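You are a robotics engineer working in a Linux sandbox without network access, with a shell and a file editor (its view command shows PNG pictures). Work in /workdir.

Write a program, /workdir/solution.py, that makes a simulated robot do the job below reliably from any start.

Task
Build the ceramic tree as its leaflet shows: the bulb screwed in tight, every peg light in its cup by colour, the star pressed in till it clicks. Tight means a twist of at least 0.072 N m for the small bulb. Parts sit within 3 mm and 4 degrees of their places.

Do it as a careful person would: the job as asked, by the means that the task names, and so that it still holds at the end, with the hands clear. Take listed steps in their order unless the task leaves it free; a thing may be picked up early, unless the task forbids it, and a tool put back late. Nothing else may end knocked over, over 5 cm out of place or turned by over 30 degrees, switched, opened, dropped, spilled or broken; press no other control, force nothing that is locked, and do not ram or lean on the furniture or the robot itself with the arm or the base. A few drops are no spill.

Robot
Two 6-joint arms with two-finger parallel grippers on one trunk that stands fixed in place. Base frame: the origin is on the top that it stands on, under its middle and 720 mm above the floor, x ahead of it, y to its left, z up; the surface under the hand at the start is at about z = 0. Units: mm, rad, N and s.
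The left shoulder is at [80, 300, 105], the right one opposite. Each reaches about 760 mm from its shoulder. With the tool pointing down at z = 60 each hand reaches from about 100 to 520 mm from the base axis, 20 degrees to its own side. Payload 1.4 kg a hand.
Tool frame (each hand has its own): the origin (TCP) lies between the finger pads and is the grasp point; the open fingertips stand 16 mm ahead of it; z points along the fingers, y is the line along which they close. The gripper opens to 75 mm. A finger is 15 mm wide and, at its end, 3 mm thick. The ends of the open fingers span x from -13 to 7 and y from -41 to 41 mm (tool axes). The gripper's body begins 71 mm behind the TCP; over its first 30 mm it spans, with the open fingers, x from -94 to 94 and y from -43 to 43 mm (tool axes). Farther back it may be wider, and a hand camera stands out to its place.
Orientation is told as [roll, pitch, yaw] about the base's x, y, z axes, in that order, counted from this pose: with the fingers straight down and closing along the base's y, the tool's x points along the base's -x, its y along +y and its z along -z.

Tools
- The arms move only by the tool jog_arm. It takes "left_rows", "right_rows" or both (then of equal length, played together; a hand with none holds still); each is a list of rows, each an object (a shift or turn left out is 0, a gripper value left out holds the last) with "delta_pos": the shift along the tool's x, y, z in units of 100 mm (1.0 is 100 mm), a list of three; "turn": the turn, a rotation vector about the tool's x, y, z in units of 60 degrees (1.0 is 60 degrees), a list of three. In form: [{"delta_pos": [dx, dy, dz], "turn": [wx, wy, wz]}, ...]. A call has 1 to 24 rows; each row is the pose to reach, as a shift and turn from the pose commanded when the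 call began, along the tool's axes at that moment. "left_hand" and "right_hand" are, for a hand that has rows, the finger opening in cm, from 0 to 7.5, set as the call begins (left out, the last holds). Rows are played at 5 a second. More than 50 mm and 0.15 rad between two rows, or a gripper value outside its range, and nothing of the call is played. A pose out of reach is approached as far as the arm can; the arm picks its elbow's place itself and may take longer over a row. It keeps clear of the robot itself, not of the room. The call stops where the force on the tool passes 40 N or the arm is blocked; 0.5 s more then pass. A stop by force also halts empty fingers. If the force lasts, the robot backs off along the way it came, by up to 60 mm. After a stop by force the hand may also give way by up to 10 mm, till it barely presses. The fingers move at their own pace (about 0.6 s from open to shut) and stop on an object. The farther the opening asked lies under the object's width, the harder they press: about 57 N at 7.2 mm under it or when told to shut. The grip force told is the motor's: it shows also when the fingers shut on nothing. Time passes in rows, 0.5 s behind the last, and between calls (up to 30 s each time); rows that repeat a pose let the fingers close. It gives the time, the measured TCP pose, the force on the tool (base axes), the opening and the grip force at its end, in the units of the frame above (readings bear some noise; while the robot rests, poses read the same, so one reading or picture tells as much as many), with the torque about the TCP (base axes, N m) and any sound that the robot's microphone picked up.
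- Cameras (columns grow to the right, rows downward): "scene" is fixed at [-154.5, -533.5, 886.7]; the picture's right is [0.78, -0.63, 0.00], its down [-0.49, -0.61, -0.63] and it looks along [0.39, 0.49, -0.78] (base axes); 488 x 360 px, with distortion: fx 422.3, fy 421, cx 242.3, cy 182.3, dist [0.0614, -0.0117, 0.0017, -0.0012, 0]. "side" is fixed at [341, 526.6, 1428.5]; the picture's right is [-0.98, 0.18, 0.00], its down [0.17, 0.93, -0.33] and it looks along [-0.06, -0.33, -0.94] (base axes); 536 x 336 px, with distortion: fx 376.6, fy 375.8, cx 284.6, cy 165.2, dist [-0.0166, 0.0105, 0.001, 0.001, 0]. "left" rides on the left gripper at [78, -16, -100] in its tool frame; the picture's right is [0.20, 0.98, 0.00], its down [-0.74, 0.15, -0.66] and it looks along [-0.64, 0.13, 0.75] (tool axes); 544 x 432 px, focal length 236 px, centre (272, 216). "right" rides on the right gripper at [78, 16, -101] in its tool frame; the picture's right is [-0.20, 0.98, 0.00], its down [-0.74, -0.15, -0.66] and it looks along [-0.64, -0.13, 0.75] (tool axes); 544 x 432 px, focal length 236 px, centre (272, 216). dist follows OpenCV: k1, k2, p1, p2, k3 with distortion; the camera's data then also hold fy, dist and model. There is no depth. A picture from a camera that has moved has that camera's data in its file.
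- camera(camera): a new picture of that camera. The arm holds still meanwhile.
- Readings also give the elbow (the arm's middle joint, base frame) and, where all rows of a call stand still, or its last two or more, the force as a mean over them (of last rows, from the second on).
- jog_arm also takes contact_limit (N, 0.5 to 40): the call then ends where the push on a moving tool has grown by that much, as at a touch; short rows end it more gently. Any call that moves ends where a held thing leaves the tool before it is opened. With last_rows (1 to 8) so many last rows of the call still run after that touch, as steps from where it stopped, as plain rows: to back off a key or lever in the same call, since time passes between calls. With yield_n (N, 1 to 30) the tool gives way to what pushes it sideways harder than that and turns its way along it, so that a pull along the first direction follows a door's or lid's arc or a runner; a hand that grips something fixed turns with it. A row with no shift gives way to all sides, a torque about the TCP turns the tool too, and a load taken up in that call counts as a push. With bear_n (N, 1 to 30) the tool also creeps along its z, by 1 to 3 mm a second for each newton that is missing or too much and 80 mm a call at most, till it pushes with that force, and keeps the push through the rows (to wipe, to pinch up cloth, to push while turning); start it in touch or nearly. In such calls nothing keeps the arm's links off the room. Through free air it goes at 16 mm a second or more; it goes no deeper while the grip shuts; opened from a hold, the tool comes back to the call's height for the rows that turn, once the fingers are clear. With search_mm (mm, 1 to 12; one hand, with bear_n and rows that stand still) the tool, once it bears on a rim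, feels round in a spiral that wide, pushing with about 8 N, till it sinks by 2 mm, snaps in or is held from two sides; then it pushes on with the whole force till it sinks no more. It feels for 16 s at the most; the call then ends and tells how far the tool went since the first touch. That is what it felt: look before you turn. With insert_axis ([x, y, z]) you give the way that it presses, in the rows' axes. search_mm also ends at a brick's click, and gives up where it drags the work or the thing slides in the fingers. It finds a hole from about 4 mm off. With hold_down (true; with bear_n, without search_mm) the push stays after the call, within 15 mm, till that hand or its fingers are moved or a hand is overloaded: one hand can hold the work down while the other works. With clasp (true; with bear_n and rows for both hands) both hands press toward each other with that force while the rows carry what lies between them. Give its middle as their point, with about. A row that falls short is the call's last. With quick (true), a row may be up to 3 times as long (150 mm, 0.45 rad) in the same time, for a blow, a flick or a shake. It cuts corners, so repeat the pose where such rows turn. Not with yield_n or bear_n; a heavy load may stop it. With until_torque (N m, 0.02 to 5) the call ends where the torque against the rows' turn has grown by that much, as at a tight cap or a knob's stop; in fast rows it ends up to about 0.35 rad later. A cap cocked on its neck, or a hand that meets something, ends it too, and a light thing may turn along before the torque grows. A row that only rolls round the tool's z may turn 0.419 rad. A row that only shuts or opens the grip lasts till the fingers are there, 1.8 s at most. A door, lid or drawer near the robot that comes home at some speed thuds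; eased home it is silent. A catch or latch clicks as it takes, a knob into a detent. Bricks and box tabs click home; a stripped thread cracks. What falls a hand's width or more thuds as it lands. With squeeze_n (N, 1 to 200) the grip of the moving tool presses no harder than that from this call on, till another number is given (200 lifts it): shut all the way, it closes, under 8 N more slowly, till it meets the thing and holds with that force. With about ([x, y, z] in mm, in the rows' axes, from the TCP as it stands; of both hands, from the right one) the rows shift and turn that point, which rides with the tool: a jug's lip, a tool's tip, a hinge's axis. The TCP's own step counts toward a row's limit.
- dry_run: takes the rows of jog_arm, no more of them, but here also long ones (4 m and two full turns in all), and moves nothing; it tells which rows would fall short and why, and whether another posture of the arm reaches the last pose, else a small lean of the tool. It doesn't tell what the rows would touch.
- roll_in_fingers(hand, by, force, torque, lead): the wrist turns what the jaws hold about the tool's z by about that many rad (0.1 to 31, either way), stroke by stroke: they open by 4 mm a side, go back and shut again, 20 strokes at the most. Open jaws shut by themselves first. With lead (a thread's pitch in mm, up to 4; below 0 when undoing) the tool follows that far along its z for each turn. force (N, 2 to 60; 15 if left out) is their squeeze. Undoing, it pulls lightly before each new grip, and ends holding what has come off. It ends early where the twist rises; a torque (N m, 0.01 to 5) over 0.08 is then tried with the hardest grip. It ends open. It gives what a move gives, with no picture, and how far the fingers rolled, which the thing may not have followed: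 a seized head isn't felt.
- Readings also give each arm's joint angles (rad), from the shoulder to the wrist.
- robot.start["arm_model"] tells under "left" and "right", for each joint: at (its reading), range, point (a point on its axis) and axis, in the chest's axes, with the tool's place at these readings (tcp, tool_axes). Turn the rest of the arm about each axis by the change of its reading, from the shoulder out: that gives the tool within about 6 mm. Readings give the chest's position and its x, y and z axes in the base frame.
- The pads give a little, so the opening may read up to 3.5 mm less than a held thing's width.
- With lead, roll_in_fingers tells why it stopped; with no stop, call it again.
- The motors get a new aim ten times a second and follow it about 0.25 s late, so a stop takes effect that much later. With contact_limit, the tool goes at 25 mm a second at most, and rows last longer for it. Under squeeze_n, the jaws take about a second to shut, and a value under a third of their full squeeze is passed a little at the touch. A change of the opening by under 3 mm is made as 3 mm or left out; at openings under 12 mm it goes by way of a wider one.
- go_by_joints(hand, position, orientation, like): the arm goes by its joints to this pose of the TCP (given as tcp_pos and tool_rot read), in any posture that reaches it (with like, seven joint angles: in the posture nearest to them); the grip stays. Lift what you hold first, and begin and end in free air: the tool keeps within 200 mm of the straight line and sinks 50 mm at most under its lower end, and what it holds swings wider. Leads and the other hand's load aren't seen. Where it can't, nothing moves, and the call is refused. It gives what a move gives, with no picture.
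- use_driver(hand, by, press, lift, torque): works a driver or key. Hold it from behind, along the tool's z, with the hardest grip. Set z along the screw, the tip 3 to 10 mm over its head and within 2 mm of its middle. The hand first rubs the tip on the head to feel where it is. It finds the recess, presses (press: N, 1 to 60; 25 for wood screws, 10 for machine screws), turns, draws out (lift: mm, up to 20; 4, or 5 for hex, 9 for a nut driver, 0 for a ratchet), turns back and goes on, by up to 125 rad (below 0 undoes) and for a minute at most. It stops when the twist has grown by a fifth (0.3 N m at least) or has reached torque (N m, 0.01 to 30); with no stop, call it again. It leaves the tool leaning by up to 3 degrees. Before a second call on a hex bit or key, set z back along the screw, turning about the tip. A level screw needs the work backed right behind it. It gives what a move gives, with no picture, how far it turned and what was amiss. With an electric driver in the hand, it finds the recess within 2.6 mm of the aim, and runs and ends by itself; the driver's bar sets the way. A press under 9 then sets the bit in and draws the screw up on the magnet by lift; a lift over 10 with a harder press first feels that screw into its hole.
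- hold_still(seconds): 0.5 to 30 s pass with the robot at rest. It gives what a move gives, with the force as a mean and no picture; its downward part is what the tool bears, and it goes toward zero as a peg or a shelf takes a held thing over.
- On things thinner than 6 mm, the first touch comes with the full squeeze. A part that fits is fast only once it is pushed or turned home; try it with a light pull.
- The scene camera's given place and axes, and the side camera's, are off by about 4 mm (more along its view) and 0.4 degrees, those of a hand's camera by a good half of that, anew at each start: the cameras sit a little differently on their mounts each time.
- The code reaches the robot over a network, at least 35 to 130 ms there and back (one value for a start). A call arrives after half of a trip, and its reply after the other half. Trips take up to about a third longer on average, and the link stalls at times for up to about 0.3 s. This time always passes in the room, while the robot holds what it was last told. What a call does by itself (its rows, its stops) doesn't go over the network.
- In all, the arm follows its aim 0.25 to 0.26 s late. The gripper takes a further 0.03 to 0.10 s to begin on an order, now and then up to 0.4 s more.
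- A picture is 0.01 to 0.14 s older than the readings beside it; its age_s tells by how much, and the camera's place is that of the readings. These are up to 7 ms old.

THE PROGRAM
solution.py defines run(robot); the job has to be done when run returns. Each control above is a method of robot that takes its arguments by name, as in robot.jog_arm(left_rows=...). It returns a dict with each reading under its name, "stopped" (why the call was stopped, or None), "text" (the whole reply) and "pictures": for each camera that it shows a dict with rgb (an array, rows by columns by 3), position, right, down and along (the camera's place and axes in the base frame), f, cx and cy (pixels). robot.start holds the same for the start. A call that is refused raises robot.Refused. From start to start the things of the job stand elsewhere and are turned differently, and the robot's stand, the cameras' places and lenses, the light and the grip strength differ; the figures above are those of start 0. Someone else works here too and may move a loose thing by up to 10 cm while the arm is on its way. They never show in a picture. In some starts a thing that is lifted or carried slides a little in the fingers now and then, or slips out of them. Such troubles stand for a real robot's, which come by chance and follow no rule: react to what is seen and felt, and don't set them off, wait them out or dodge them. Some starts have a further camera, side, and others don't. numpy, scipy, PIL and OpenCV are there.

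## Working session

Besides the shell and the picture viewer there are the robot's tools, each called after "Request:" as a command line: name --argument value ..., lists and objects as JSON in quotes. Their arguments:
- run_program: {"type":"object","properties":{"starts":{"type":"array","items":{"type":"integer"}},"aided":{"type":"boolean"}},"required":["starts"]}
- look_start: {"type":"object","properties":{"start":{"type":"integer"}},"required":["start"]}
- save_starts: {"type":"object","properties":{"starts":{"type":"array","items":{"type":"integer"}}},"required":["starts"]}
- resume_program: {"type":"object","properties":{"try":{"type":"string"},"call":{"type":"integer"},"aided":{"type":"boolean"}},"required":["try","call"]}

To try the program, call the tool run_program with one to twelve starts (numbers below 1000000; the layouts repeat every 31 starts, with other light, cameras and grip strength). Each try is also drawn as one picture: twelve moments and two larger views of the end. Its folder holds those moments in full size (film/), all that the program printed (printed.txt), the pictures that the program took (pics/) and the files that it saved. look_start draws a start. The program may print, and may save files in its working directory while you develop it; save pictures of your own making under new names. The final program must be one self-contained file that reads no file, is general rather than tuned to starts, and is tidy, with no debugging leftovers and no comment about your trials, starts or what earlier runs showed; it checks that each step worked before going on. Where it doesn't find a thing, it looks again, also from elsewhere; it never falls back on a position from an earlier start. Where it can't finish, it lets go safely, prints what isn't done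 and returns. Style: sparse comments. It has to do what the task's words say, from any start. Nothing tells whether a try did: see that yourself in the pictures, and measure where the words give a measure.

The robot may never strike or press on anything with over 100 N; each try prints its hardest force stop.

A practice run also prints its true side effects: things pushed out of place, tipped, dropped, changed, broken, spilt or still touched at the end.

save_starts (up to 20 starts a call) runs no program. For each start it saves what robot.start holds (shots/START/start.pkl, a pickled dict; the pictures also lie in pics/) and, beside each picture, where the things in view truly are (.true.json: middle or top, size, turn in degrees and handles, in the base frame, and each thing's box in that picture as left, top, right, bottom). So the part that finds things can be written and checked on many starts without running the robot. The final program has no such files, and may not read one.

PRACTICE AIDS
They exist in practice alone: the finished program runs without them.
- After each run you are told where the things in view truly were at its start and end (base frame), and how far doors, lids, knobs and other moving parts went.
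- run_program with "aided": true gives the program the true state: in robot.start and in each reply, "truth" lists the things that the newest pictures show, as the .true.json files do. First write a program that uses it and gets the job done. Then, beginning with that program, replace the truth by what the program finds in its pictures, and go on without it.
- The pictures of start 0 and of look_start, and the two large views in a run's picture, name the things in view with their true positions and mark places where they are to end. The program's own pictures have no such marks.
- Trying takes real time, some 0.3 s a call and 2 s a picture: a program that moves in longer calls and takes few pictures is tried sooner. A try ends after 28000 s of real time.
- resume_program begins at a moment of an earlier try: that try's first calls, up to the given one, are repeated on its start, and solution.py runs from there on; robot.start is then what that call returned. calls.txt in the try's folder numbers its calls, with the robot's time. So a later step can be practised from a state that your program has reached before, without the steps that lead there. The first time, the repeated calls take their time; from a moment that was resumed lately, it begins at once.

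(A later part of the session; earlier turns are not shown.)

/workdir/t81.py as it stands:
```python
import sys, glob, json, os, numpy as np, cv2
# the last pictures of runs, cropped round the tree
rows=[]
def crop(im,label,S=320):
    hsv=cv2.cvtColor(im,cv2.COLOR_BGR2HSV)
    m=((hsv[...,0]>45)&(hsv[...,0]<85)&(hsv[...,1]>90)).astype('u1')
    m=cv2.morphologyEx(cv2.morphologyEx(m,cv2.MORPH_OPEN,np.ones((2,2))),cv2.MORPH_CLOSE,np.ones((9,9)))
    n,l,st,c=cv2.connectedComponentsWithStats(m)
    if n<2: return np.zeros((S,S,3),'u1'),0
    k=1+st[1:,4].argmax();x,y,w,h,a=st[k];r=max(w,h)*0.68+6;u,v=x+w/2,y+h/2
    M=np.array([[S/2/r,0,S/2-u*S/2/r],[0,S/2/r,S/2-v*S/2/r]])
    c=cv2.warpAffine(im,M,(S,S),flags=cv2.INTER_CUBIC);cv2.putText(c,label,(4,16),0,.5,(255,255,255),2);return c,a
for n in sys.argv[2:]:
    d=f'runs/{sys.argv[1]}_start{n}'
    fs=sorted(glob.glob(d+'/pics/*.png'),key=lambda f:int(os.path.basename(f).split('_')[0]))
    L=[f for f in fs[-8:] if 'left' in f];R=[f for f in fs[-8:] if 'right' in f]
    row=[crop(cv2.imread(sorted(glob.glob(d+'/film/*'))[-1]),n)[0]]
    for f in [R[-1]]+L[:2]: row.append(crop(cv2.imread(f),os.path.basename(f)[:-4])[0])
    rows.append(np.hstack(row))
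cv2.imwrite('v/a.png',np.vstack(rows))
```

```bash
cd /workdir && export OMP_NUM_THREADS=1 OPENBLAS_NUM_THREADS=1; sed -i "s/fs\[-8:\] if 'left' in f\];R=\[f for f in fs\[-8:\]/fs[-8:] if 'left' in f];R=[f for f in fs[-16:]/" t81.py; python t81.py 030 1267 1268 1270; cp v/a.png v/e1.png; python t81.py 030 1271 1272 1273; cp v/a.png v/e2.png;  python t81.py 030 1274 1275 1276; cp v/a.png v/e3.png; cat src/70_job.py
```

```text
# ---------------------------------------------------------------- the job

# Postures of the left arm, high over its half of the table; the right arm mirrors them.
OUTLOOKS = np.array([
    [-0.5, 0.3, 1.2, 1.4, -0.2, -1.2], [-0.1, 0.4, 1.5, 1.4, 0.8, -1.0], [0.6, -0.3, 1.8, 1.3, -0.1, -1.1],
    [0.8, 0.0, 2.0, 1.2, 0.5, -1.5], [0.3, -0.2, 2.2, 1.4, 0.9, -1.1], [-0.4, -0.3, 2.2, 0.4, 0.5, -1.6],
    [-0.5, -0.4, 2.0, 1.3, 0.5, -0.8], [0.8, -0.3, 2.0, 1.4, 0.0, 1.2], [0.1, -0.2, 1.8, 1.4, 0.3, 1.6],
    [-0.1, -0.1, 2.0, 1.2, -0.7, 1.6], [-0.5, 0.1, 1.9, 1.0, -1.0, 1.4]])
RAISED = np.array([0.0, 0.2, 1.3, 1.3, 0.0, 0.0])
PARKED = np.array([0.4, -0.4, 1.8, 1.3, 0.0, 0.0])
# Where to feel for a hole: along the line of sight, in which a picture tells least, and across it.
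PROBES = [(0, 0), (2, 0), (-2, 0), (1, 1.7), (-1, -1.7), (-1, 1.7), (1, -1.7), (4, 0), (-4, 0)]


def mirrored(q, arm):
    return q * [arm.sign, 1, 1, 1, arm.sign, arm.sign]


def as_it_is(part):
    return part


def astray(tier):
    """How far a seated tier is off its place: in mm or in degrees, whichever is more."""
    off = gap(tier.seat.pose(), tier.pose)
    return max(norm(off[:2]), np.degrees(abs(off[5])))


def plan_points(step):
    return np.stack(np.meshgrid(np.arange(0, 640, step), np.arange(-680, 680, step), indexing='ij'), -1)


def rough_board(shape, views, sign):
    """The best overlap of a board's outline with the wood on one side of the table."""
    grid = plan_points(5.0)
    points = np.dstack([grid, np.full(grid.shape[:2], BOARD_TOP)])
    votes = np.zeros(grid.shape[:2], 'f4')
    for view in views:
        labels = view.colours(points)
        votes += (labels & WOOD > 0) * 1.0 - (labels & TABLE > 0)
    size = tuple((shape.half[1::-1] / 2.5).astype(int))
    overlap = cv2.boxFilter(np.sign(votes), -1, size, borderType=cv2.BORDER_CONSTANT)
    best = np.where(sign * grid[..., 1] > 100, overlap, -1).argmax()
    return Thing(shape, standing([*grid.reshape(-1, 2)[best], 0]))


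class Job:
    def __init__(self, robot):
        self.robot, self.arms = robot, [Arm(robot, 'left'), Arm(robot, 'right')]
        self.room = self.calibration = None
        self.busy = self.target = None  # the arm that isn't parked, and the seat that it makes for
        self.failures = 0  # in a row

    # -------- looking

    def survey(self):
        views = []
        for arm in self.arms:
            arm.errors = ARM_USUAL
            arm.relax()
            arm.glide([mirrored(RAISED, arm)])
            for q in OUTLOOKS:
                arm.glide([mirrored(q, arm)])
                views.append(arm.look())
            arm.glide([mirrored(PARKED, arm)])
        boards = [rough_board(WORK_BOARD, views, 1), rough_board(PARTS_BOARD, views, -1)]
        self.calibration = Calibration(self.arms, boards)
        if self.calibration.learn(views, (50, 30, 14, 6, 3, 2)) < 0.75:
            raise Trouble('the boards were not found')
        self.calibration.fix_boards()
        self.room = Room(self.arms, boards)
        self.find_missing(views)
        for part in self.room.parts:
            part.sure = True

    def find_missing(self, views):
        for shape in sorted(dict.fromkeys(PARTS), key=lambda shape: -shape.reach):
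            find(self.room, shape, views)

    def look(self, arm):
        """A new picture; it refines the calibration and shows which loose parts have moved."""
        view = arm.look()
        self.calibration.learn([view], (3, 2))
        view.eye = arm.eye(view.state)
        if arm.held:
            self.measure_held(arm, view)
            return view
        for part in self.room.parts:
            if part.seat not in self.room.built:
                value = credit(self.room, part.shape, part.pose, [view], part)
                if value is not None and (part.lost or norm(part.pose[0] - view.eye[0]) < 290):
                    others = [other for other in self.room.known(part.shape) if other.sure and other is not part]
                    part.lost = value < 0.3 or self.room.gap_at(part.point(part.shape.middle), others) < 0
        self.find_missing([view])
        return view

    def measure_held(self, arm, view):
        """Refines how the part lies in the fingers; it may have slid or swung between the pads."""
        shape, was = arm.held.shape, arm.held.pose
        if arm.width < shape.width - 6:
            raise Trouble(f'the {shape.name} is not in the fingers')
        if not self.room.in_sight(view.eye[0], compose(arm.pose(), was)[0] + 5 * UP):
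            return
        view = view.from_tool()

        def refined(pose, shift, swing, reaches):
            doubt = carry(pose[0] - PAD) @ np.diag([shift, 0.6, shift, 0.015, swing, 0.015])
            return fit(shape, pose, [view], doubt, reaches)

        def merit(pose):
            hits, count = agreement(shape, pose, view, 0.7)
            return likeness(shape, pose, view)[0] + hits / max(count, 60)

        slid = [(PAD + [x, 0, z] + spin(1, a) @ (was[0] - PAD), spin(1, a) @ was[1])
                for x in range(-6, 7, 3) for z in range(-6, 10, 3) for a in rad([-50, -25, 0, 25, 50, 180])]
        slid = [was] + sorted(slid, key=lambda pose: -likeness(shape, pose, view)[0])[:5]
        moved = max((refined(pose, 2.5, 0.2, (9, 5, 3, 2)) for pose in slid),
                    key=lambda pose: merit(pose) - 0.01 * min(norm(gap(pose, was) * [1, 1, 1, 12, 12, 12]), 20))
        kept = refined(was, 0.8, 0.03, (5, 3, 2))
        p, R = moved if merit(moved) > max(merit(kept) + 0.2, 1) else kept
        if shape is STAR and abs(R[1, 1]) > 0.98:  # its faces lie flat on the pads
            R = rot(np.cross(R[:, 1], R[1, 1] * EY)) @ R
        arm.held.pose = p, R

    def locate(self, host, *views):
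        """Where pictures show a seat's host to be. What stands on a tier moves with it."""
        tier = host in self.room.parts
        pose = fit(host.shape, host.pose, views, np.diag([1, 1, 0.7, 0.004, 0.004, 0.03 if tier else 0.003]))
        if sum(agreement(host.shape, pose, view)[0] for view in views) < 25:
            return host.pose
        if tier:
            host.pose = pose
            for part in self.room.parts:
                if part.seat and part.seat.host is host:
                    part.pose = part.seat.pose()
        return pose

    def loose(self, shape):
        return [part for part in self.room.known(shape) if part.seat not in self.room.built]

    def tour(self, point=None):
        """Pictures from the outlooks that are clear and, if a point is given, face it."""
        if self.busy:
            yield self.look(self.busy)
        for arm in sorted(self.arms, key=lambda arm: arm is not self.busy):
            for q in mirrored(OUTLOOKS, arm):
                eye, axes = arm.eye((q,))
                facing = point is None or angle(unit(point - eye), axes[:, 2]) < 0.7 and norm(point - eye) < 420
                if facing and self.room.clearances(arm, q, arm.spheres()).min() > 15:
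                    self.travel(arm, q)
                    yield self.look(arm)

    def search(self, shape):
        """Looks over the table till a missing part of this shape shows."""
        views, known = [], len(self.room.known(shape))
        for view in self.tour():
            views.append(view)
            if len(self.room.known(shape)) > known:
                return
        self.room.mirages.clear()
        find(self.room, shape, views)
        if len(self.room.known(shape)) <= known:
            raise Trouble(f'a {shape.name} is not to be seen')

    def close_looks(self, part):
        views = []
        for arm, q in vantages(self.room, part.point(part.shape.middle), part.shape.radius):
            self.travel(arm, q)
            views.append(self.look(arm))
        return views

    def examine(self, part):
        """Looks at a newly found part from close above, to be sure of it and of how it lies."""
        shape, point = part.shape, part.point(part.shape.middle)

        def nearby():
            return [other for other in self.room.known(shape)
                    if not other.sure and norm(other.point(shape.middle) - point) < 40 + shape.radius]

        views = self.close_looks(part)
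        for other in nearby():
            other.lost = True
        find(self.room, shape, views)
        if not nearby():
            self.room.mirages.append(point)
        for other in nearby():
            other.sure = True

    def scrutinise(self, light):
        """Looks at a light on the tree from close by; if it leans in its cup it counts as loose, if gone as lost."""
        shape, views, pivot = light.shape, self.close_looks(light), carry(-PEG_STEM * UP)

        def score(pose):
            return credit(self.room, shape, pose, views, light) or 0

        self.locate(light.seat.host, *views)
        value = credit(self.room, shape, light.pose, views, light)
        if value is not None:
            leans = [nudged(light.pose, pivot @ np.r_[2.5 * UP, 0.4 * heading(a)]) for a in rad(np.arange(0, 360, 45))]
            pose = fit(shape, max(leans, key=score), views, pivot @ np.diag([0.7, 0.7, 1.5, 0.1, 0.1, 0.1]))
            light.lost = max(value, score(pose)) < 0.4
            if value < 0.65 and score(pose) > max(value + 0.15, 0.4) and angle(pose[1][:, 2]) > rad(14):
                light.pose, light.seat = pose, None

    def inspect(self):
        """Looks the tree over, and more closely at the lights that don't show well."""
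        views = list(self.tour(self.room.stand.point(100)))
        fitted = [part for part in self.room.parts if part.seat in self.room.built]
        for part in fitted:
            if isinstance(part.shape, Tier):
                self.locate(part, *views)
        for part in fitted:
            if isinstance(part.seat.host.shape, Tier):
                value = credit(self.room, part.shape, part.pose, views, part)
                part.lost = value is not None and value < 0.3
                if part.shape is not STAR and (value or 0) < 0.68:
                    self.scrutinise(part)

    # -------- moving

    def travel(self, arm, goal):
        if self.busy not in (None, arm):
            self.park()
        self.busy = arm
        for corner in route(self.room, arm, goal):
            arm.glide([corner], 25 if arm.held else 35)

    def park(self):
        if self.busy:
            self.travel(self.busy, mirrored(PARKED, self.busy))
            self.busy = None

    def reach(self, arm, part, grip, form=as_it_is):
        """Brings the open fingers round a part, or round what form makes of it."""
        shape = part.shape

        def tool():
            return tuple(poses[grip] for poses in grip_poses(self.room, form(part).shape, form(part).pose)[0])

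        planned = tool()
        part.snags[self.arms.index(arm)] += 4 * ((GRIPS * GRIPS[grip]).sum((2, 3)) > 2.85)
        arm.grip(form(part).shape.width + SPARE)
        self.travel(arm, arm.joints(shifted(planned, min(HOVER, part.seat.lift if part.seat else HOVER) * UP)))
        view = self.look(arm)
        may_roll = isinstance(shape, Lamp) and not upright(part.pose)
        if may_roll and (credit(self.room, shape, part.pose, [view], part) or 1) < 0.7:
            part.lost = True
            find(self.room, shape, [view])
        if not part.lost:
            part.pose = fit(shape, part.pose, [view], doubt_about(shape, part.pose, 1.0, 0.5, 0.02, 0.05), (7, 4, 2))
        if part.lost or norm(gap(tool(), planned) * [1, 1, 1, 20, 20, 20]) > 6:
            raise Trouble(f'the {shape.name} has moved')
        arm.slide(shifted(tool(), 12 * UP))
        arm.settle(shifted(tool(), 12 * UP), PAD, 1.5)
        arm.settle(tool(), PAD, 0.55)
        if norm(arm.miss(tool(), PAD)[:3]) > 3:
            raise Trouble(f'the fingers did not get round the {shape.name}')

    def grasp(self, arm, part, widest=0):
        shape, hold = part.shape, compose(invert(arm.pose()), part.pose)
        with contextlib.suppress(Trouble):
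            arm.grip(0, shape.squeeze, 8)
        if not shape.width - 5 < arm.width < max(shape.width, widest) + 4:
            part.lost = True
            raise Trouble(f'the fingers missed the {shape.name}')
        self.room.parts.remove(part)
        part.snags[:] = 0
        off_middle = (hold[0] + shape.waist * hold[1][:, 2])[1]
        arm.held, part.pose, part.seat = part, shifted(hold, -off_middle * EY), None

    def release(self, arm, roomy=False):
        """Lets go and lifts the hand; where there is room, it opens wide and draws back."""
        part, arm.held = arm.held, None
        part.pose = compose(arm.pose(), part.pose)
        self.room.parts.append(part)
        arm.grip(max(part.shape.width, arm.width) + SPARE * (3 if roomy else 1), part.shape.squeeze, 6)
        arm.slide(shifted(arm.pose(), HOVER * (-arm.pose()[1][:, 2] if roomy else UP)))
        return part

    def take(self, arm, part, grip, form=as_it_is):
        lift, axis = part.seat.lift if part.seat else HOVER, part.pose[1][:, 2]
        self.reach(arm, part, grip, form)
        self.grasp(arm, part, form(part).shape.width)
        if isinstance(part.shape, Lamp) and rad(12) < angle(axis) < rad(45):  # it leans in a hole
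            arm.slide(shifted(arm.pose(), 6 * axis), 3)
        arm.slide(shifted(arm.pose(), lift * UP), 6)
        self.look(arm)

    def fetch(self, part):
        """Lifts a lying lamp that no square grip reaches into the open."""
        def bundle(stand_in, height, shift):
            spot = part.point(height)
            return Thing(stand_in, standing([*(spot + shift)[:2], self.room.floor(spot)]))

        ways = catches(part.shape)
        costs = part.snags + [[grip_costs(self.room, arm, way[0], bundle(*way).pose) + extra for arm in self.arms]
                              for *way, extra in ways]
        if np.isinf(costs.min()):
            raise Trouble(f'the {part.shape.name} is out of reach')
        k, side, *grip = np.unravel_index(costs.argmin(), costs.shape)
        arm, way = self.arms[side], ways[k][:3]
        self.reach(arm, part, tuple(grip), lambda _: bundle(*way))
        stand_in = Thing(way[0], compose(invert(arm.pose()), bundle(*way).pose))
        self.grasp(arm, part, part.shape.height)
        with contextlib.suppress(Trouble):  # the lamp may swing into line as it leaves the table
            arm.slide(shifted(arm.pose(), 6 * UP), 3)
        arm.slide(shifted(arm.pose(), HOVER * UP), 6)
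        self.lay_down(arm, stand_in)

    def lay_down(self, arm, stand_in=None):
        """Lets the held part go just over a free spot, whichever way it lies in the fingers."""
        shape = arm.held.shape
        if not stand_in:
            stand_in = Thing(Bundle(shape, shape.height), ((arm.spheres()[:, 2:].sum(1).max() + 1.5) * UP, DOWNWARD))
        options = [(*placing(self.room, arm, stand_in, seat), seat) for seat in open_spots(self.room, stand_in.shape)]
        if not any(np.isfinite(cost) for _, cost, _ in options):
            raise Trouble(f'there is no free spot for the {shape.name}')
< truncated lines 318-357 >
...0))
        self.check(arm, self.release(arm, part.shape is STAR and seat in self.room.built), seat)

    def feel_in(self, arm, rim, depth):
        """Dips the held part's foot into a hole, here and there if it meets the rim; returns the shift that went in."""
        foot = arm.held.pose[0]
        sight = unit((rim[1] @ (foot - arm.mount[0])) * [1, 1, 0])
        for along, across in PROBES:
            shift = along * sight + across * np.cross(UP, sight)
            arc = arm.slopes(foot)[:3, 1] / arm.slopes(foot)[2, 1]
            arm.settle(shifted(rim, shift + 4 * arc), foot, 0.35, way=arc)
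            for force in (0, 2.5, 4.5):
                sunk = arm.miss(rim, foot)[2]
                if sunk < depth + 0.5:
                    arm.dip(foot, 3 - min(sunk, 0), force)
            *drift, sunk = arm.miss(shifted(rim, shift), foot)[:3]
            if sunk > depth and norm(drift) < (3.2 if isinstance(arm.held.shape, Lamp) else 7):
                return shift
            arm.dip(foot, -4.5 - sunk)
        arm.slide(shifted(rim, 14 * UP))
        raise Trouble(f'the {arm.held.shape.name} did not go in')

    def lower(self, arm, seat, goal):
        """Takes the held part down to the bottom of its seat; if it won't go there, it is lifted off again."""
        shape, foot = arm.held.shape, arm.held.pose[0]
        arm.sounds = ''
        if seat.host:
            goal = shifted(goal, self.feel_in(arm, shifted(goal, seat.depth * UP), min(4.5, seat.depth / 2)))
        if isinstance(shape, Tier):
            arm.settle(shifted(goal, 3 * UP), foot, 0.4, 5)
        arm.settle(goal, foot, 0.5, 3)
        crowning = shape is STAR and seat in self.room.built
        if not (self.press(arm) if crowning else arm.miss(goal, foot)[2] > -4.5 and self.shows_in(arm, seat)):
            arm.slide(shifted(goal, (seat.depth + 14) * UP))
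            raise Trouble(f'the {shape.name} did not go home')
        if shape is BULB and seat in self.room.built:
            arm.bear(5)
            arm.bear(0)
        if crowning:
            with contextlib.suppress(Trouble):
                off = (seat.host.seat.pose()[0] - self.locate(seat.host, arm.look())[0]) * [1, 1, 0]
                arm.settle(shifted(arm.pose(), off), foot, 1.0, 4)

    def shows_in(self, arm, seat):
        """Whether a peg light that is still held shows in its cup, and has not slid down beside it."""
        if not (seat.host in self.room.parts and isinstance(arm.held.shape, Lamp)):
            return True
        view = self.look(arm)
        p, R = compose(arm.pose(), arm.held.pose)
        return norm((p - compose(self.locate(seat.host, view), seat.place)[0])[:2]) < 6 and angle(R[:, 2]) < rad(25)

    def press(self, arm):
        """Pushes down, harder and harder, till a catch is heard to take."""
        def clicked():
            return 'snap' in arm.sounds or 'click' in arm.sounds

        with contextlib.suppress(Trouble):
            for force in range(6, 40, 3):
                if not clicked():
                    arm.bear(force)
            arm.bear(0)
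        return clicked()

    def check(self, arm, part, seat):
        """Sees whether a part that was let go sits in its seat; if not, it counts as loose."""
        shape = part.shape
        part.seat, part.sure = seat if seat.host else None, bool(seat.host)
        view = self.look(arm)
        if not seat.host:
            return
        tier = isinstance(shape, Tier)
        place = seat.pose() if tier else compose(self.locate(seat.host, view), seat.place)
        doubt = np.diag([1.5, 1.5, 1.5, 0.02, 0.02, 0.06] if tier else [0.7, 0.7, 3, 0.04, 0.04, 0.05])
        pose = fit(shape, place, [view], doubt, (9, 5, 3, 2))
        off, value = gap(pose, place), credit(self.room, shape, pose, [view], part)
        gone = value is not None and value < 0.4
        part.pose = pose if tier else seat.pose()
        clicked = shape is STAR and seat in self.room.built
        if not clicked and (gone or norm(off[:3]) > (3.5 if tier else 5.5) or norm(off[3:5]) > rad(5 if tier else 10)):
            part.pose, part.seat, part.lost, part.sure = pose, None, gone, not gone
            raise Trouble(f'the {shape.name} does not sit right')

    def recover(self):
        """Gets the hand free after a step that went wrong."""
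        self.failures += 1
        arm = self.busy
        if not arm:
            return
        if arm.held and arm.width < arm.held.shape.width - 6:
            arm.held = None
        with contextlib.suppress(Trouble):
            if not arm.held and arm.reply[f'{arm.side}_finger_force'] > 2:
                arm.grip(min(max(arm.width, 12) + SPARE, 75))
            if self.room.clearances(arm, arm.q, arm.spheres()).min() < 8:
                arm.slide(shifted(arm.pose(), 25 * UP))

    def holding(self):
        return self.busy and self.busy.held

    def withdraw(self):
        """Sets down what is still held and takes the hands away."""
        for _ in range(3):
            try:
                if self.holding():
                    self.put(self.busy, self.aside(self.busy))
                return self.park()
            except Trouble:
                self.recover()
        if self.holding():
            arm = self.busy
            for _ in range(10):
                arm.slide(shifted(arm.pose(), (2 - self.room.clearances(arm, arm.q, arm.spheres()).min()) * UP))
            self.release(arm)

    # -------- building

    def pick(self, shape, parts, seats):
        """Takes up the part that is the easiest to bring to one of the seats, or does what has to come first."""
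        def by_tips(part):
            return Thing(STAR_TIPS, part.pose, part.seat)

        doubtful = [part for part in parts if not part.sure]
        if not parts:
            return self.search(shape)
        if doubtful:
            return self.examine(doubtful[0])
        for part, seat in itertools.product(parts, seats):
            if norm(part.pose[0] - seat.pose()[0]) < 12:  # what is stuck in a seat has to come out first
                parts, seats = [part], [seat]
        plans = [(as_it_is, 1), (as_it_is, 0.2), (by_tips, 0.5)][:3 if shape is STAR else 2]
        for form, margin in plans:
            k, arm, grip, self.target = next_move(self.room, [*map(form, parts)], seats, min(self.failures, 3), margin)
            if isinstance(shape, Lamp) and not upright(parts[k].pose) and (not arm or parts[k].snags.max() > 10):
                return self.fetch(parts[k])
            if arm:
                return self.take(arm, parts[k], grip, form)
        parts[k].sure = False
        raise Trouble(f'no grip brings the {shape.name} to its place')

    def transfer(self, shape, parts, seats):
        """One try at bringing one of the parts, or the one that is held, nearer to one of the seats."""
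        try:
            if not self.holding():
                self.pick(shape, parts, seats)
            if self.holding():
                stuck = not self.target or self.failures % 5 == 4
                self.put(self.busy, self.aside(self.busy) if stuck else self.target)
                self.failures = 0
        except Trouble:
            self.recover()

    def install(self, shape, seats):
        """Fills the seats with parts of one shape."""
        self.room.built.update(dict.fromkeys(seats, shape))
        self.failures = 0
        for _ in range(16 + 6 * len(seats)):
            if not self.room.empty_seats(shape):
                return
            if self.failures < 10:
                self.transfer(shape, self.loose(shape), self.room.empty_seats(shape))
        self.withdraw()
        raise Trouble(f'the {shape.name} could not be brought to its place')

    def make_room(self):
        """Takes away the parts that the large tier would cover, touch or hem in at an arm's foot."""
        def too_near(part):
            middle = part.point(part.shape.height / 2)
            at_foot = any(norm((middle - arm.footing()[0])[:2]) < 105 for arm in self.arms)
            space = 130 if at_foot else 25 if part.shape.height > 60 else 15
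            return part.shape is not LARGE and not part.seat and self.room.off_tree(middle) < space

        self.failures = 0
        for _ in range(24):
            near = self.holding() or next(filter(too_near, self.room.parts), None)
            if not near:
                return
            if self.failures < 10:
                self.transfer(near.shape, [] if near.lost else [near], spare_seats(self.room, near.shape))
        raise Trouble('there is no room for the tree')

    def straighten(self, tier):
        """Brings a seated tier to the tree's axis and the leaflet's bearing."""
        for _ in range(3):
            if astray(tier) < 1.8:
                return
            costs = np.array([grip_costs(self.room, arm, tier.shape, tier.pose) for arm in self.arms])
            if np.isinf(costs.min()):
                return
            side, *grip = np.unravel_index(costs.argmin(), costs.shape)
            arm, seat, self.target = self.arms[side], tier.seat, tier.seat
            self.reach(arm, tier, tuple(grip))
            self.grasp(arm, tier)
            self.look(arm)
            goal = compose(seat.pose(), invert(tier.pose))
            arm.slide(shifted(goal, 2 * UP), 2)
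            arm.settle(shifted(goal, 2 * UP), tier.pose[0], 0.35)
            arm.settle(goal, tier.pose[0], 0.5, 2)
            self.check(arm, self.release(arm), seat)

    def stroke(self, arm, bulb, turns, squeeze):
        """Turns the bulb once through the given grips and returns the twists that the wrist met."""
        tools = bulb.point(BULB.waist) - turns @ PAD, turns
        path, twists = arm.joints(tools), []
        arm.settle((tools[0][0], turns[0]), PAD, 0.6)
        arm.grip(0, squeeze, 8)
        if arm.width < BULB.width - 6:
            bulb.seat, bulb.lost = None, True
            raise Trouble('the bulb is not in its socket')
        for half in np.array_split(path[1:], 2):
            arm.glide(half, 40, False, 2)
            twists.append(STIFFNESS[5] * (half[-1] - arm.q)[5])
        arm.grip(BULB.width + SPARE)
        arm.glide(path[::-1], 42, False)
        view, stand = self.look(arm), self.room.stand
        seen = self.locate(stand, view)
        stand.pose = shifted(stand.pose, (seen[0] - stand.pose[0]) * [0.5, 0.5, 0])
        guess = compose(seen, standing([0, 0, bulb.pose[0][2] - stand.pose[0][2]]))
        foot = fit(BULB, guess, [view], np.diag([0.2, 0.2, 2, 0.005, 0.005, 0.005]), (5, 3, 2))[0]
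        bulb.pose = shifted(stand.pose, np.clip((foot - seen[0])[2], BULB_HOME - 1, BULB_LOOSE + 2) * UP)
        return twists

    def tighten(self, bulb):
        """Screws the bulb down, till the fingers slip on it with well over the twist that is asked."""
        costs = np.array([grip_costs(self.room, arm, BULB, bulb.pose)[:, VERTICAL] for arm in self.arms])
        for steps in (18, 12, 6):
            sums = sum(np.roll(costs, k, 1) for k in range(steps + 1))
            if np.isfinite(sums.min()):
                break
        else:
            raise Trouble('there is no room to turn the bulb')
        side, first = np.unravel_index(sums.argmin(), sums.shape)
        arm, stand, squeeze, idle = self.arms[side], self.room.stand, 6, [0.07]
        self.reach(arm, bulb, (first, VERTICAL))
        turns = stand.pose[1] @ GRIPS[first - np.arange(steps + 1), VERTICAL]
        turned = 0
        while turned < 220:
            # Fingers that slip on a tight bulb walk off it in a long stroke.
            length = steps if squeeze == 6 else 6
            twists, turned = self.stroke(arm, bulb, turns[:length + 1], squeeze), turned + length
            proud = bulb.pose[0][2] - stand.pose[0][2] - BULB_HOME
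            if proud > 2:
                idle += twists
            elif squeeze > 6 and min(twists) - np.median(idle) > 1.5 * TIGHT:
                return arm.slide(shifted(arm.pose(), HOVER * UP))
            if squeeze > 6 or turned > 130 or proud < 2 and max(twists) - np.median(idle) > 0.5 * TIGHT:
                squeeze = np.clip(squeeze + 2, 14, 20)
        raise Trouble('the bulb is not tight')

    def screw_in(self, socket):
        self.install(BULB, [socket])
        self.tighten(self.room.filling(socket))

    def stack(self, shape, seat):
        self.install(shape, [seat])
        self.straighten(self.room.filling(seat))

    def touch_up(self, top):
        """Looks the tree over and puts right what has shifted, till all of it sits."""
        room = self.room
        for last in (False, False, True):
            self.insist(self.inspect)
            missing = [shape for shape in dict.fromkeys(PARTS) if room.empty_seats(shape)]
            askew = room.filling(top) is None or astray(room.filling(top)) > 3.2
            if last or not (missing or askew):
                break
            if askew:
                self.insist(self.stack, SMALL, top)
            for shape in missing:
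                self.install(shape, room.empty_seats(shape))
        for seat, shape in room.built.items():
            if room.filling(seat) is None or isinstance(shape, Tier) and astray(room.filling(seat)) > 4:
                raise Trouble(f'the {shape.name} does not sit right')

    def insist(self, step, *details):
        for _ in range(2):
            try:
                return step(*details)
            except Trouble:
                self.recover()
        step(*details)

    def build(self):
        self.insist(self.survey)
        stand = self.room.stand
        self.insist(self.screw_in, Seat(stand, standing([0, 0, BULB_LOOSE]), 5))
        self.make_room()
        for shape, height, turn, pegs in LEAFLET:
            over_bulb = BULB_HOME + BULB.height + 14 - height
            seat = Seat(stand, standing([0, 0, height], rad(turn)), COLLAR, max(HOVER, over_bulb))
            self.insist(self.stack, shape, seat)
            tier = self.room.filling(seat)
            cups = [Seat(tier, standing(cup - PEG_STEM * UP), PEG_STEM) for cup in shape.cups]
            for peg in dict.fromkeys(pegs):
                with contextlib.suppress(Trouble):
                    self.install(peg, [cup for cup, wanted in zip(cups, pegs) if wanted is peg])
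            self.insist(self.stack, shape, seat)
        self.install(STAR, [Seat(tier, standing([0, 0, SMALL.height - STAR_STEM]), STAR_STEM, STAR_LIFT)])
        self.touch_up(seat)


def run(robot):
    job = Job(robot)
    try:
        job.build()
    except Trouble as trouble:
        fitted = [shape for seat, shape in job.room.built.items() if job.room.filling(seat)] if job.room else []
        left = [shape.name for shape in dict.fromkeys(PARTS) if fitted.count(shape) < PARTS.count(shape)]
        print(f'The tree is not finished: {trouble}. Not in place: {", ".join(left) or "nothing else"}.')
    with contextlib.suppress(Trouble):
        job.withdraw()
```

View /workdir/v/e1.png

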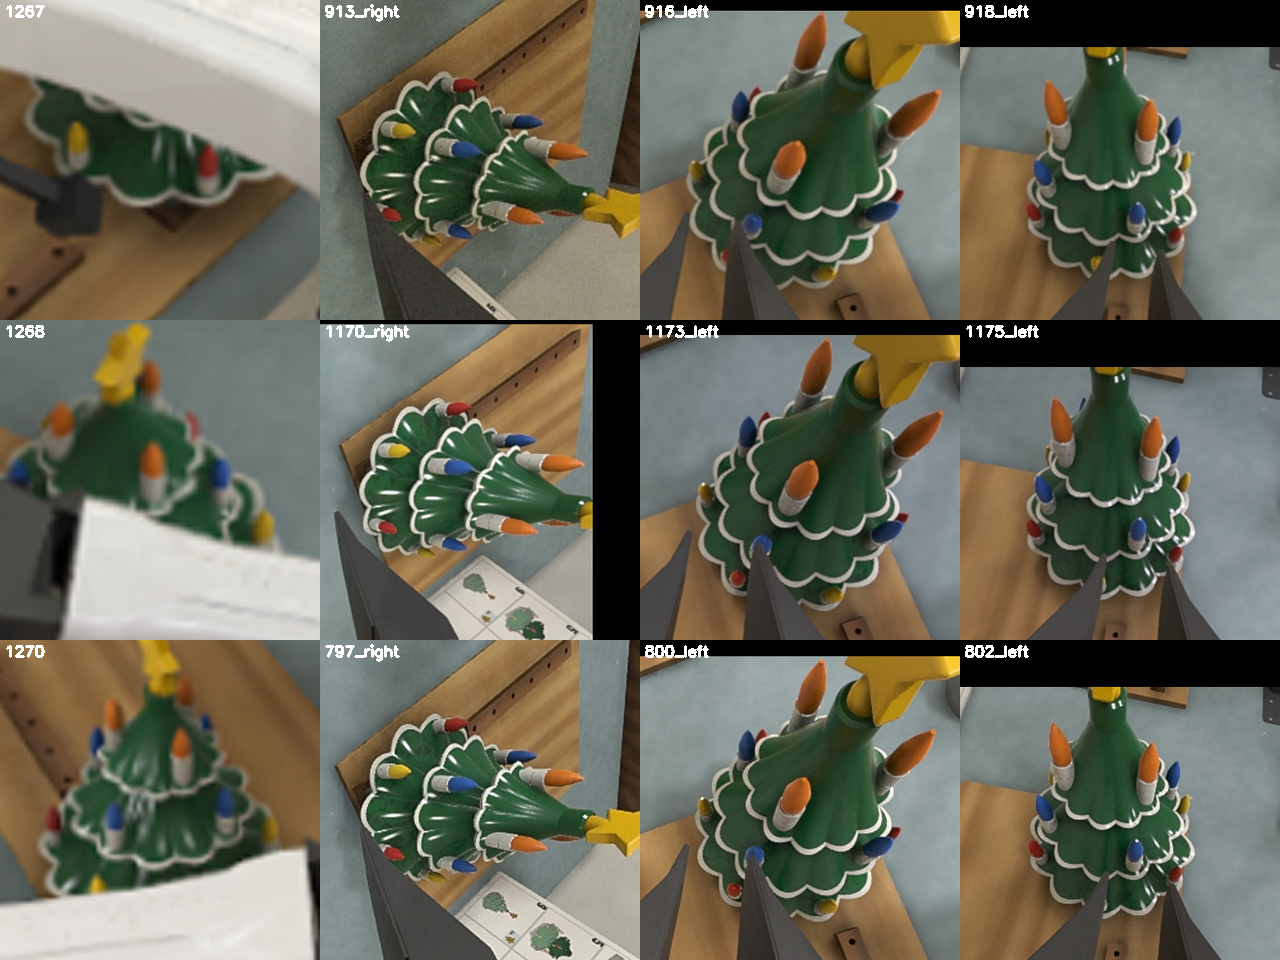

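View /workdir/v/e2.png

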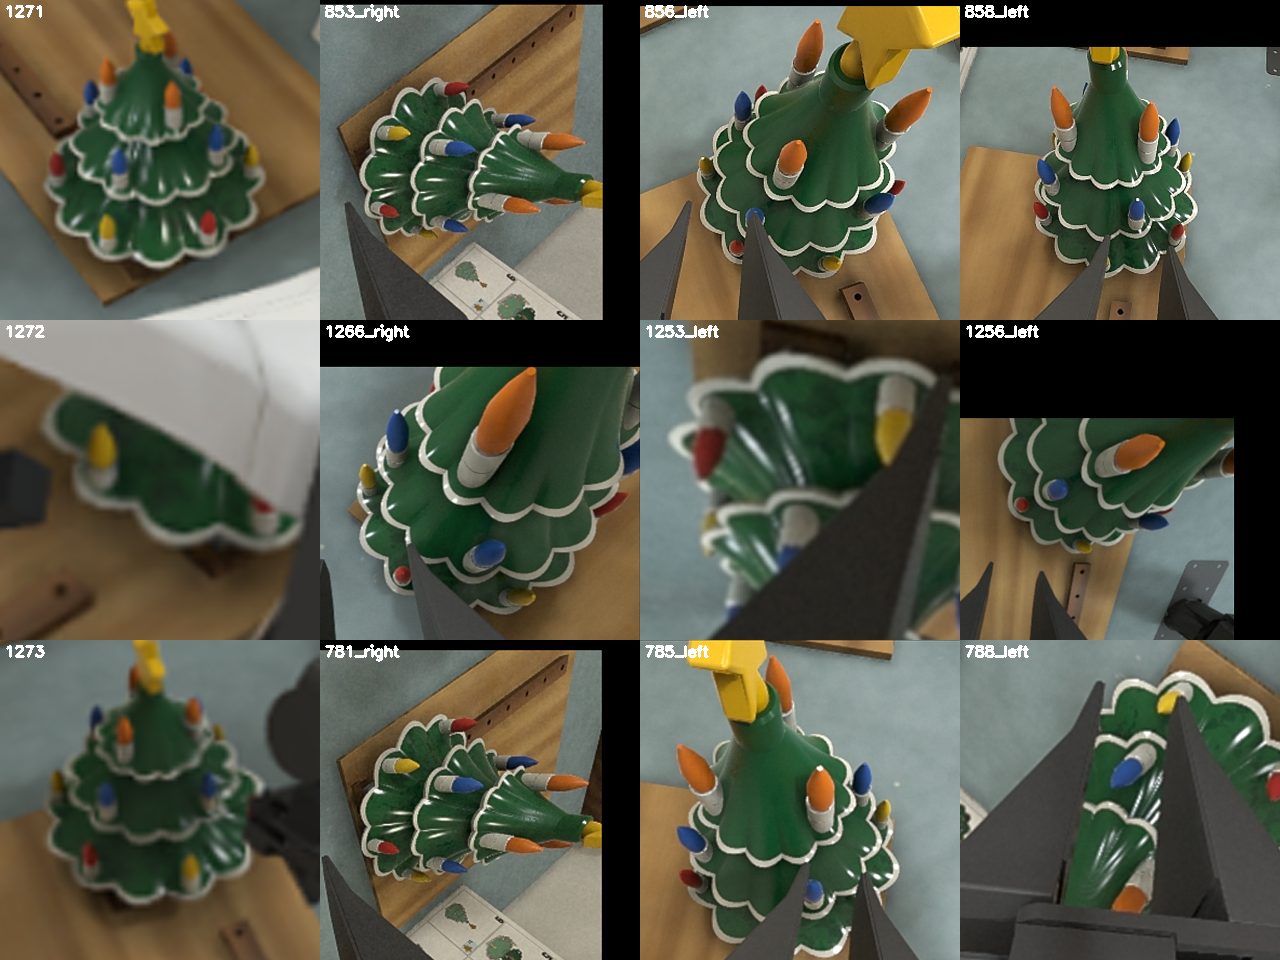

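View /workdir/v/e3.png

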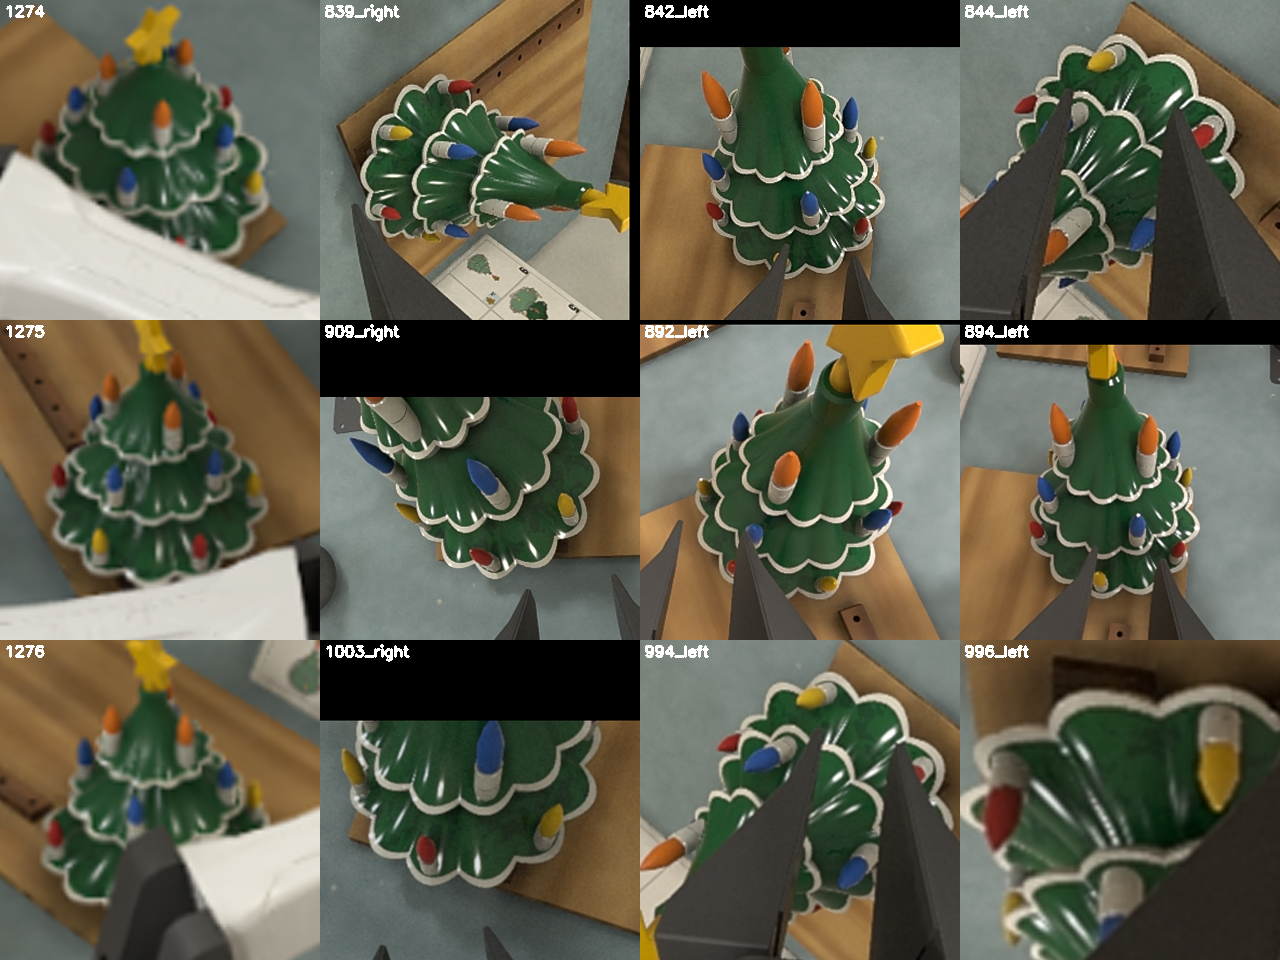

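```bash
cd /workdir && sed -n 312,360p src/70_job.py; cat src/50_arm.py; cat t80.py; ls runs/030_start1269/pics | grep png | sort -n | tr '\n' ' '
```

```text
        shape = arm.held.shape
        if not stand_in:
            stand_in = Thing(Bundle(shape, shape.height), ((arm.spheres()[:, 2:].sum(1).max() + 1.5) * UP, DOWNWARD))
        options = [(*placing(self.room, arm, stand_in, seat), seat) for seat in open_spots(self.room, stand_in.shape)]
        if not any(np.isfinite(cost) for _, cost, _ in options):
            raise Trouble(f'there is no free spot for the {shape.name}')
        turn, _, seat = min(options, key=lambda option: option[1])
        goal = compose(compose(seat.pose(), turn), invert(stand_in.pose))
        self.travel(arm, arm.joints(shifted(goal, HOVER * UP)))
        arm.slide(shifted(goal, 4 * UP), 5)
        arm.settle(goal, PAD, 0.8)
        part = self.release(arm)
        part.lost, part.sure = True, False
        self.look(arm)

    def aside(self, arm):
        shape = arm.held.shape
        seats = (open_spots if isinstance(shape, Lamp) and self.failures > 3 else spare_seats)(self.room, shape)
        return min(seats, key=lambda seat: placing(self.room, arm, arm.held, seat)[1], default=self.target)

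    def put(self, arm, seat):
        """Sets the held part into a seat or, if it is held too awkwardly for that, aside."""
        part = arm.held
        if np.isinf(placing(self.room, arm, part, seat)[1]):
            seat = self.aside(arm)
        turn, cost = placing(self.room, arm, part, seat, min(self.failures, 3))
        if np.isinf(cost):
            return self.lay_down(arm)
        place, above = seat.pose(), seat.depth + 4

        def tool(height):
            return shifted(compose(compose(place, turn), invert(part.pose)), height * UP)

        self.travel(arm, arm.joints(tool(seat.lift)))
        for _ in range(4):
            view = self.look(arm)
            if seat.host and not isinstance(part.shape, Tier):
                place = compose(self.locate(seat.host, view), seat.place)
            miss, lowest = arm.miss(tool(above), part.pose[0]), tuple(a[None] for a in tool(0))
            if norm(miss[3:]) > 0.12 and np.isinf(pose_costs(self.room, arm, lowest, arm.width + 8, seat.lift, 0)):
                raise Trouble(f'the {part.shape.name} has turned in the fingers')
            if norm(miss[:3]) <= 3:
                break
            arm.slide(tool(above + 1), 5)
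            arm.settle(tool(above), part.pose[0], 0.9)
        self.lower(arm, seat, tool(0))
        self.check(arm, self.release(arm, part.shape is STAR and seat in self.room.built), seat)

    def feel_in(self, arm, rim, depth):
# ---------------------------------------------------------------- motion

PAD = np.array([0, 0, 10.0])  # the spot between the pads that meets a part's waist
FRICTION = np.array([0.008, 0.007, 0.010, 0.011, 0.0118, 0.0105])  # how far an unloaded joint trails its aim
SCATTER = np.array([0.0011, 0.0026, 0.0022, 0.0011, 0.0011, 0.0011])  # of a joint's small steps
STRETCHED = 0.17  # the elbow's bend at the end of its range


def spaced(base, corners, pace):
    """Joint rows along straight legs in joint space, about pace mm apart."""
    rows = []
    for a, b in zip(corners, corners[1:]):
        p, R = forward(base, np.linspace(a, b, 7))
        turn = norm(rotvec(np.swapaxes(R[:-1], 1, 2) @ R[1:]), axis=1)
        length = 6 * max(norm(np.diff(p, axis=0), axis=1).max(), 300 * turn.max())
        rows.extend(np.linspace(a, b, int(length / pace) + 2)[1:])
    return np.array(rows)


class Arm(Linkage):
    """Moves in joint space, leading each joint's aim by its friction."""

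    def __init__(self, robot, side):
        self.robot, self.side, self.sign = robot, side, 1 if side == 'left' else -1
        start = robot.start
        points, picture = start['arm_model'][side]['point'], start['pictures'][side]
        base = np.array(start['chest position']) + [points[0][0], points[0][1], points[1][2]]
        super().__init__(base, compose(invert(self.read(start)), self.camera_pose(picture)))
        self.grey = picture['rgb'][345:420, 190:370].mean((0, 1)).astype('f4')
        self.friction, self.droop, self.play = FRICTION.copy(), np.zeros(6), np.zeros(6)
        self.q = self.aim = inverse(base, self.read(start))
        self.held = None  # a part, with its pose in the tool's frame
        self.sounds = ''
        self.note(start)

    def read(self, reply):
        R = Rotation.from_euler('xyz', reply[f'{self.side}_tool_rot']).as_matrix()
        return np.array(reply[f'{self.side}_tcp_pos'], float), R @ DOWNWARD

    @staticmethod
    def camera_pose(picture):
        axes = np.array([picture['right'], picture['down'], picture['along']]).T
        return np.array(picture['position'], float), rot(rotvec(axes))

    def note(self, reply):
        q = inverse(self.base, self.read(reply), STRETCHED)
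        self.play = np.clip(self.play + (q - self.q) / 0.004, -1, 1)
        self.q, self.width, self.reply = q, reply[f'{self.side}_width'], reply
        self.sounds += str(reply.get('heard', ''))

    def call(self, control, **arguments):
        try:
            self.note(control(**arguments))
        except self.robot.Refused as refusal:
            raise Trouble(f'a move of the {self.side} arm was refused: {refusal}') from refusal

    def strain(self):
        return self.aim - self.q

    def pose(self):
        return self.tool(self.q, self.strain(), self.play)

    def look(self):
        picture = self.robot.camera(camera=self.side)['pictures'][self.side]
        q = inverse(self.base, compose(self.camera_pose(picture), invert(self.mount)), 0)
        return View(picture, self, (q, self.strain(), self.play))

    def lead(self, q, force=0.0):
        """How far the aim lies ahead of a resting arm that bears its load and presses down with force."""
        load = self.held.shape.weight if self.held else 0
        rise = (carry(forward(0, q)[1] @ PAD) @ jacobian(0, q))[2]
        return self.droop + rise * (load - force) / 1000 / STIFFNESS

    def lag(self, q):
        return self.friction + 0.1 * abs(weight_torque(self.base, q)) / STIFFNESS

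    def relax(self):
        """Aims at where the arm is, which also makes the aim known again."""
        self.aim = self.q + self.lead(self.q)
        p, R = forward(self.base, self.aim)
        turn = Rotation.from_matrix(R @ DOWNWARD).as_euler('xyz')
        self.call(self.robot.go_by_joints, hand=self.side, position=p.tolist(), orientation=turn.tolist())

    def rows(self, aims):
        p, R = compose(invert(forward(self.base, self.aim)), forward(self.base, aims))
        return {f'{self.side}_rows': [{'delta_pos': a.tolist(), 'turn': w.tolist()}
                                      for a, w in zip(p / 100, rotvec(R) / rad(60))]}

    def jog(self, aims, **options):
        aims = spaced(self.base, [self.aim, *np.clip(aims, LOWEST + 0.01, HIGHEST - 0.01)], 43)
        for part in np.array_split(aims, (len(aims) + 20) // 21):
            self.call(self.robot.jog_arm, **self.rows(part), **options)
            self.aim = part[-1]
            if self.reply['stopped'] or 'out of reach' in self.reply['text']:
                why = self.reply['stopped'] or 'out of reach'
                with contextlib.suppress(Trouble):
                    self.relax()
                raise Trouble(f'the {self.side} arm stopped: {why}')

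    def glide(self, corners, pace=35, learn=True, force=0.0):
        path = spaced(self.base, [self.q, *corners], pace)
        steps = np.diff([self.q, *path], axis=0)
        ways = np.clip(steps / 0.0007, -1, 1)
        rests = path + [self.lead(q, force) for q in path]
        aims = rests + self.lag(path) * ways
        self.jog([*aims, aims[-1], aims[-1], aims[-1], rests[-1]])
        short = np.clip(path[-1] - self.q, -0.008, 0.008) * (abs(steps[-4:].sum(0)) > 0.02) * (learn and not self.held)
        self.droop = self.droop + 0.1 * short
        self.friction = np.clip(self.friction + 0.1 * short * ways[-1], 0.5 * FRICTION, 2 * FRICTION)

    def slide(self, goal, pace=8):
        """Takes the tool straight to a pose, or as near as the joints allow."""
        way, weights = gap(goal, self.pose()), np.array([1, 1, 1, 60, 60, 60])
        ends = LOWEST + 0.03, HIGHEST - 0.03
        path = [np.clip(self.q, *ends)]
        for share in np.linspace(1, 0, int(norm(way * weights) / 15) + 2)[1:]:
            stop = nudged(goal, -share * way)
            path.append(least_squares(lambda q: weights * gap(stop, self.tool(q)), path[-1],
                                      bounds=ends, max_nfev=15, xtol=1e-4).x)
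        self.glide(path[1:], pace, False)

    def miss(self, goal, point):
        """The twist, about a point in the tool's frame, that is left to the goal."""
        return gap(*(compose(pose, (point, np.eye(3))) for pose in (goal, self.pose())))

    def slopes(self, point):
        return carry(self.pose()[1] @ point) @ jacobian(self.base, self.q)

    def settle(self, goal, point, tolerance, tries=7, way=UP):
        """Brings a point that rides with the tool to its goal, by the joints that do so most surely.

        A miss along the given way counts for less.
        """
        weights = np.diag([1, 1, 0.45, 25, 25, 25])
        weights[:2, 2] = -way[:2]
        for _ in range(tries):
            miss = weights @ self.miss(goal, point)
            if norm(miss[:2]) < tolerance and norm(miss[2:]) < 2 * tolerance:
                return
            J, options = weights @ self.slopes(point), []
            for used in np.array(list(itertools.product((0, 1), repeat=6)))[1:]:
                change = np.linalg.solve((J * used).T @ (J * used) + 100 * np.eye(6), (J * used).T @ miss)
                options.append((np.sum((miss - J @ change) ** 2) + np.sum((J * used * SCATTER) ** 2), change))
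            change = min(options, key=lambda option: option[0])[1]
            if abs(change).max() > 0.015:
                self.glide([self.q + change], 3, False)
            else:
                self.pulse(change)

    def pulse(self, change):
        """Moves joints by a few mrad: a brief push past their friction, then rest."""
        rest = self.q + self.lead(self.q)
        push = np.sign(change) * (abs(change) > 0.0005) * (1.2 * self.lag(self.q) + abs(change) * 2.5)
        self.jog([rest + push, rest + change])

    def dip(self, point, depth, force=0.0):
        """Lowers a point by the shoulder alone, which keeps it on a true arc; farther, if the force needs that."""
        lever = -self.slopes(point)[2, 1]
        if force:
            depth = max(depth, force * lever ** 2 / 1000 / STIFFNESS[1])
        self.glide([self.q + np.eye(6)[1] * depth / lever], 3, False)

    def bear(self, force):
        self.jog([self.q + self.lead(self.q, force)] * 4)

    def grip(self, opening, squeeze=200, rows=4):
        self.jog([self.q + self.lead(self.q)] * rows, **{f'{self.side}_hand': opening / 10}, squeeze_n=squeeze)

    def spheres(self):
        hand = hand_spheres(self.width, self.sign)
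        if not self.held:
            return hand
        (p, R), own = self.held.pose, self.held.shape.spheres
        return np.vstack([np.c_[p + own[:, :3] @ R.T, own[:, 3]], hand])


import sys, glob, json, numpy as np, cv2
# crops of given pictures round a base-frame point
run=sys.argv[1]; P=np.array([float(x) for x in sys.argv[2].split(',')]); half=float(sys.argv[3])
names=sys.argv[4:]
out=[]
for n in names:
    f=glob.glob(f'runs/{run}/pics/{n}_*.png')[0]
    d=json.load(open(f[:-4]+'.json')); im=cv2.imread(f)
    v=P-np.array(d['position']); z=v@d['along']; u=d['cx']+d['f']*(v@d['right'])/z; w=d['cy']+d['f']*(v@d['down'])/z
    r=max(30,half*d['f']/z)
    M=np.array([[210/r,0,210-u*210/r],[0,210/r,210-w*210/r]])
    c=cv2.warpAffine(im,M,(420,420),flags=cv2.INTER_CUBIC)
    cv2.putText(c,n,(5,20),0,0.6,(255,255,255),2)
    out.append(c)
while len(out)%3: out.append(np.zeros_like(out[0]))
cv2.imwrite('v/a.png',np.vstack([np.hstack(out[i:i+3]) for i in range(0,len(out),3)]))
000_left.png 000_right.png 000_scene.png 000_side.png 005_left.png 007_left.png 010_left.png 012_left.png 015_left.png 017_left.png 020_left.png 022_left.png 025_left.png 027_left.png 030_left.png 038_right.png 040_right.png 043_right.png 045_right.png 048_right.png 050_right.png 053_right.png 055_right.png 058_right.png 060_right.png 063_right.png 070_right.png 089_right.png 091_right.png 094_right.png 100_left.png 107_left.png 111_left.png 114_left.png 201_left.png 204_left.png 316_left.png 321_left.png 335_left.png 342_right.png 355_right.png 357_right.png 359_right.png 360_right.png 362_right.png 364_right.png 365_right.png 368_right.png 370_right.png 371_right.png 373_right.png 375_right.png 376_right.png 378_right.png 380_right.png 381_right.png 383_right.png 386_right.png 387_right.png 389_right.png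 391_right.png 392_right.png 394_right.png 396_right.png 400_left.png 402_left.png 405_left.png 407_left.png 408_left.png 410_left.png 412_left.png 413_left.png 415_left.png 417_left.png 418_left.png 420_left.png 422_left.png 423_left.png 425_left.png 427_left.png 428_left.png 430_left.png 432_left.png 433_left.png 435_left.png 437_left.png 438_left.png 441_left.png 443_left.png 444_left.png 446_left.png 448_left.png 449_left.png 451_left.png 453_left.png 454_left.png 456_left.png 458_left.png 461_left.png 463_left.png 465_left.png 467_left.png 468_left.png 471_left.png 473_left.png 474_left.png 476_left.png 478_left.png 479_left.png 481_left.png 483_left.png 484_left.png 486_left.png 488_left.png 489_left.png 491_left.png 493_left.png 494_left.png 496_left.png 498_left.png 499_left.png 501_left.png 503_left.png 504_left.png 506_left.png 508_left.png 509_left.png 512_left.png 514_left.png 515_left.png 517_left.png 519_left.png 
```

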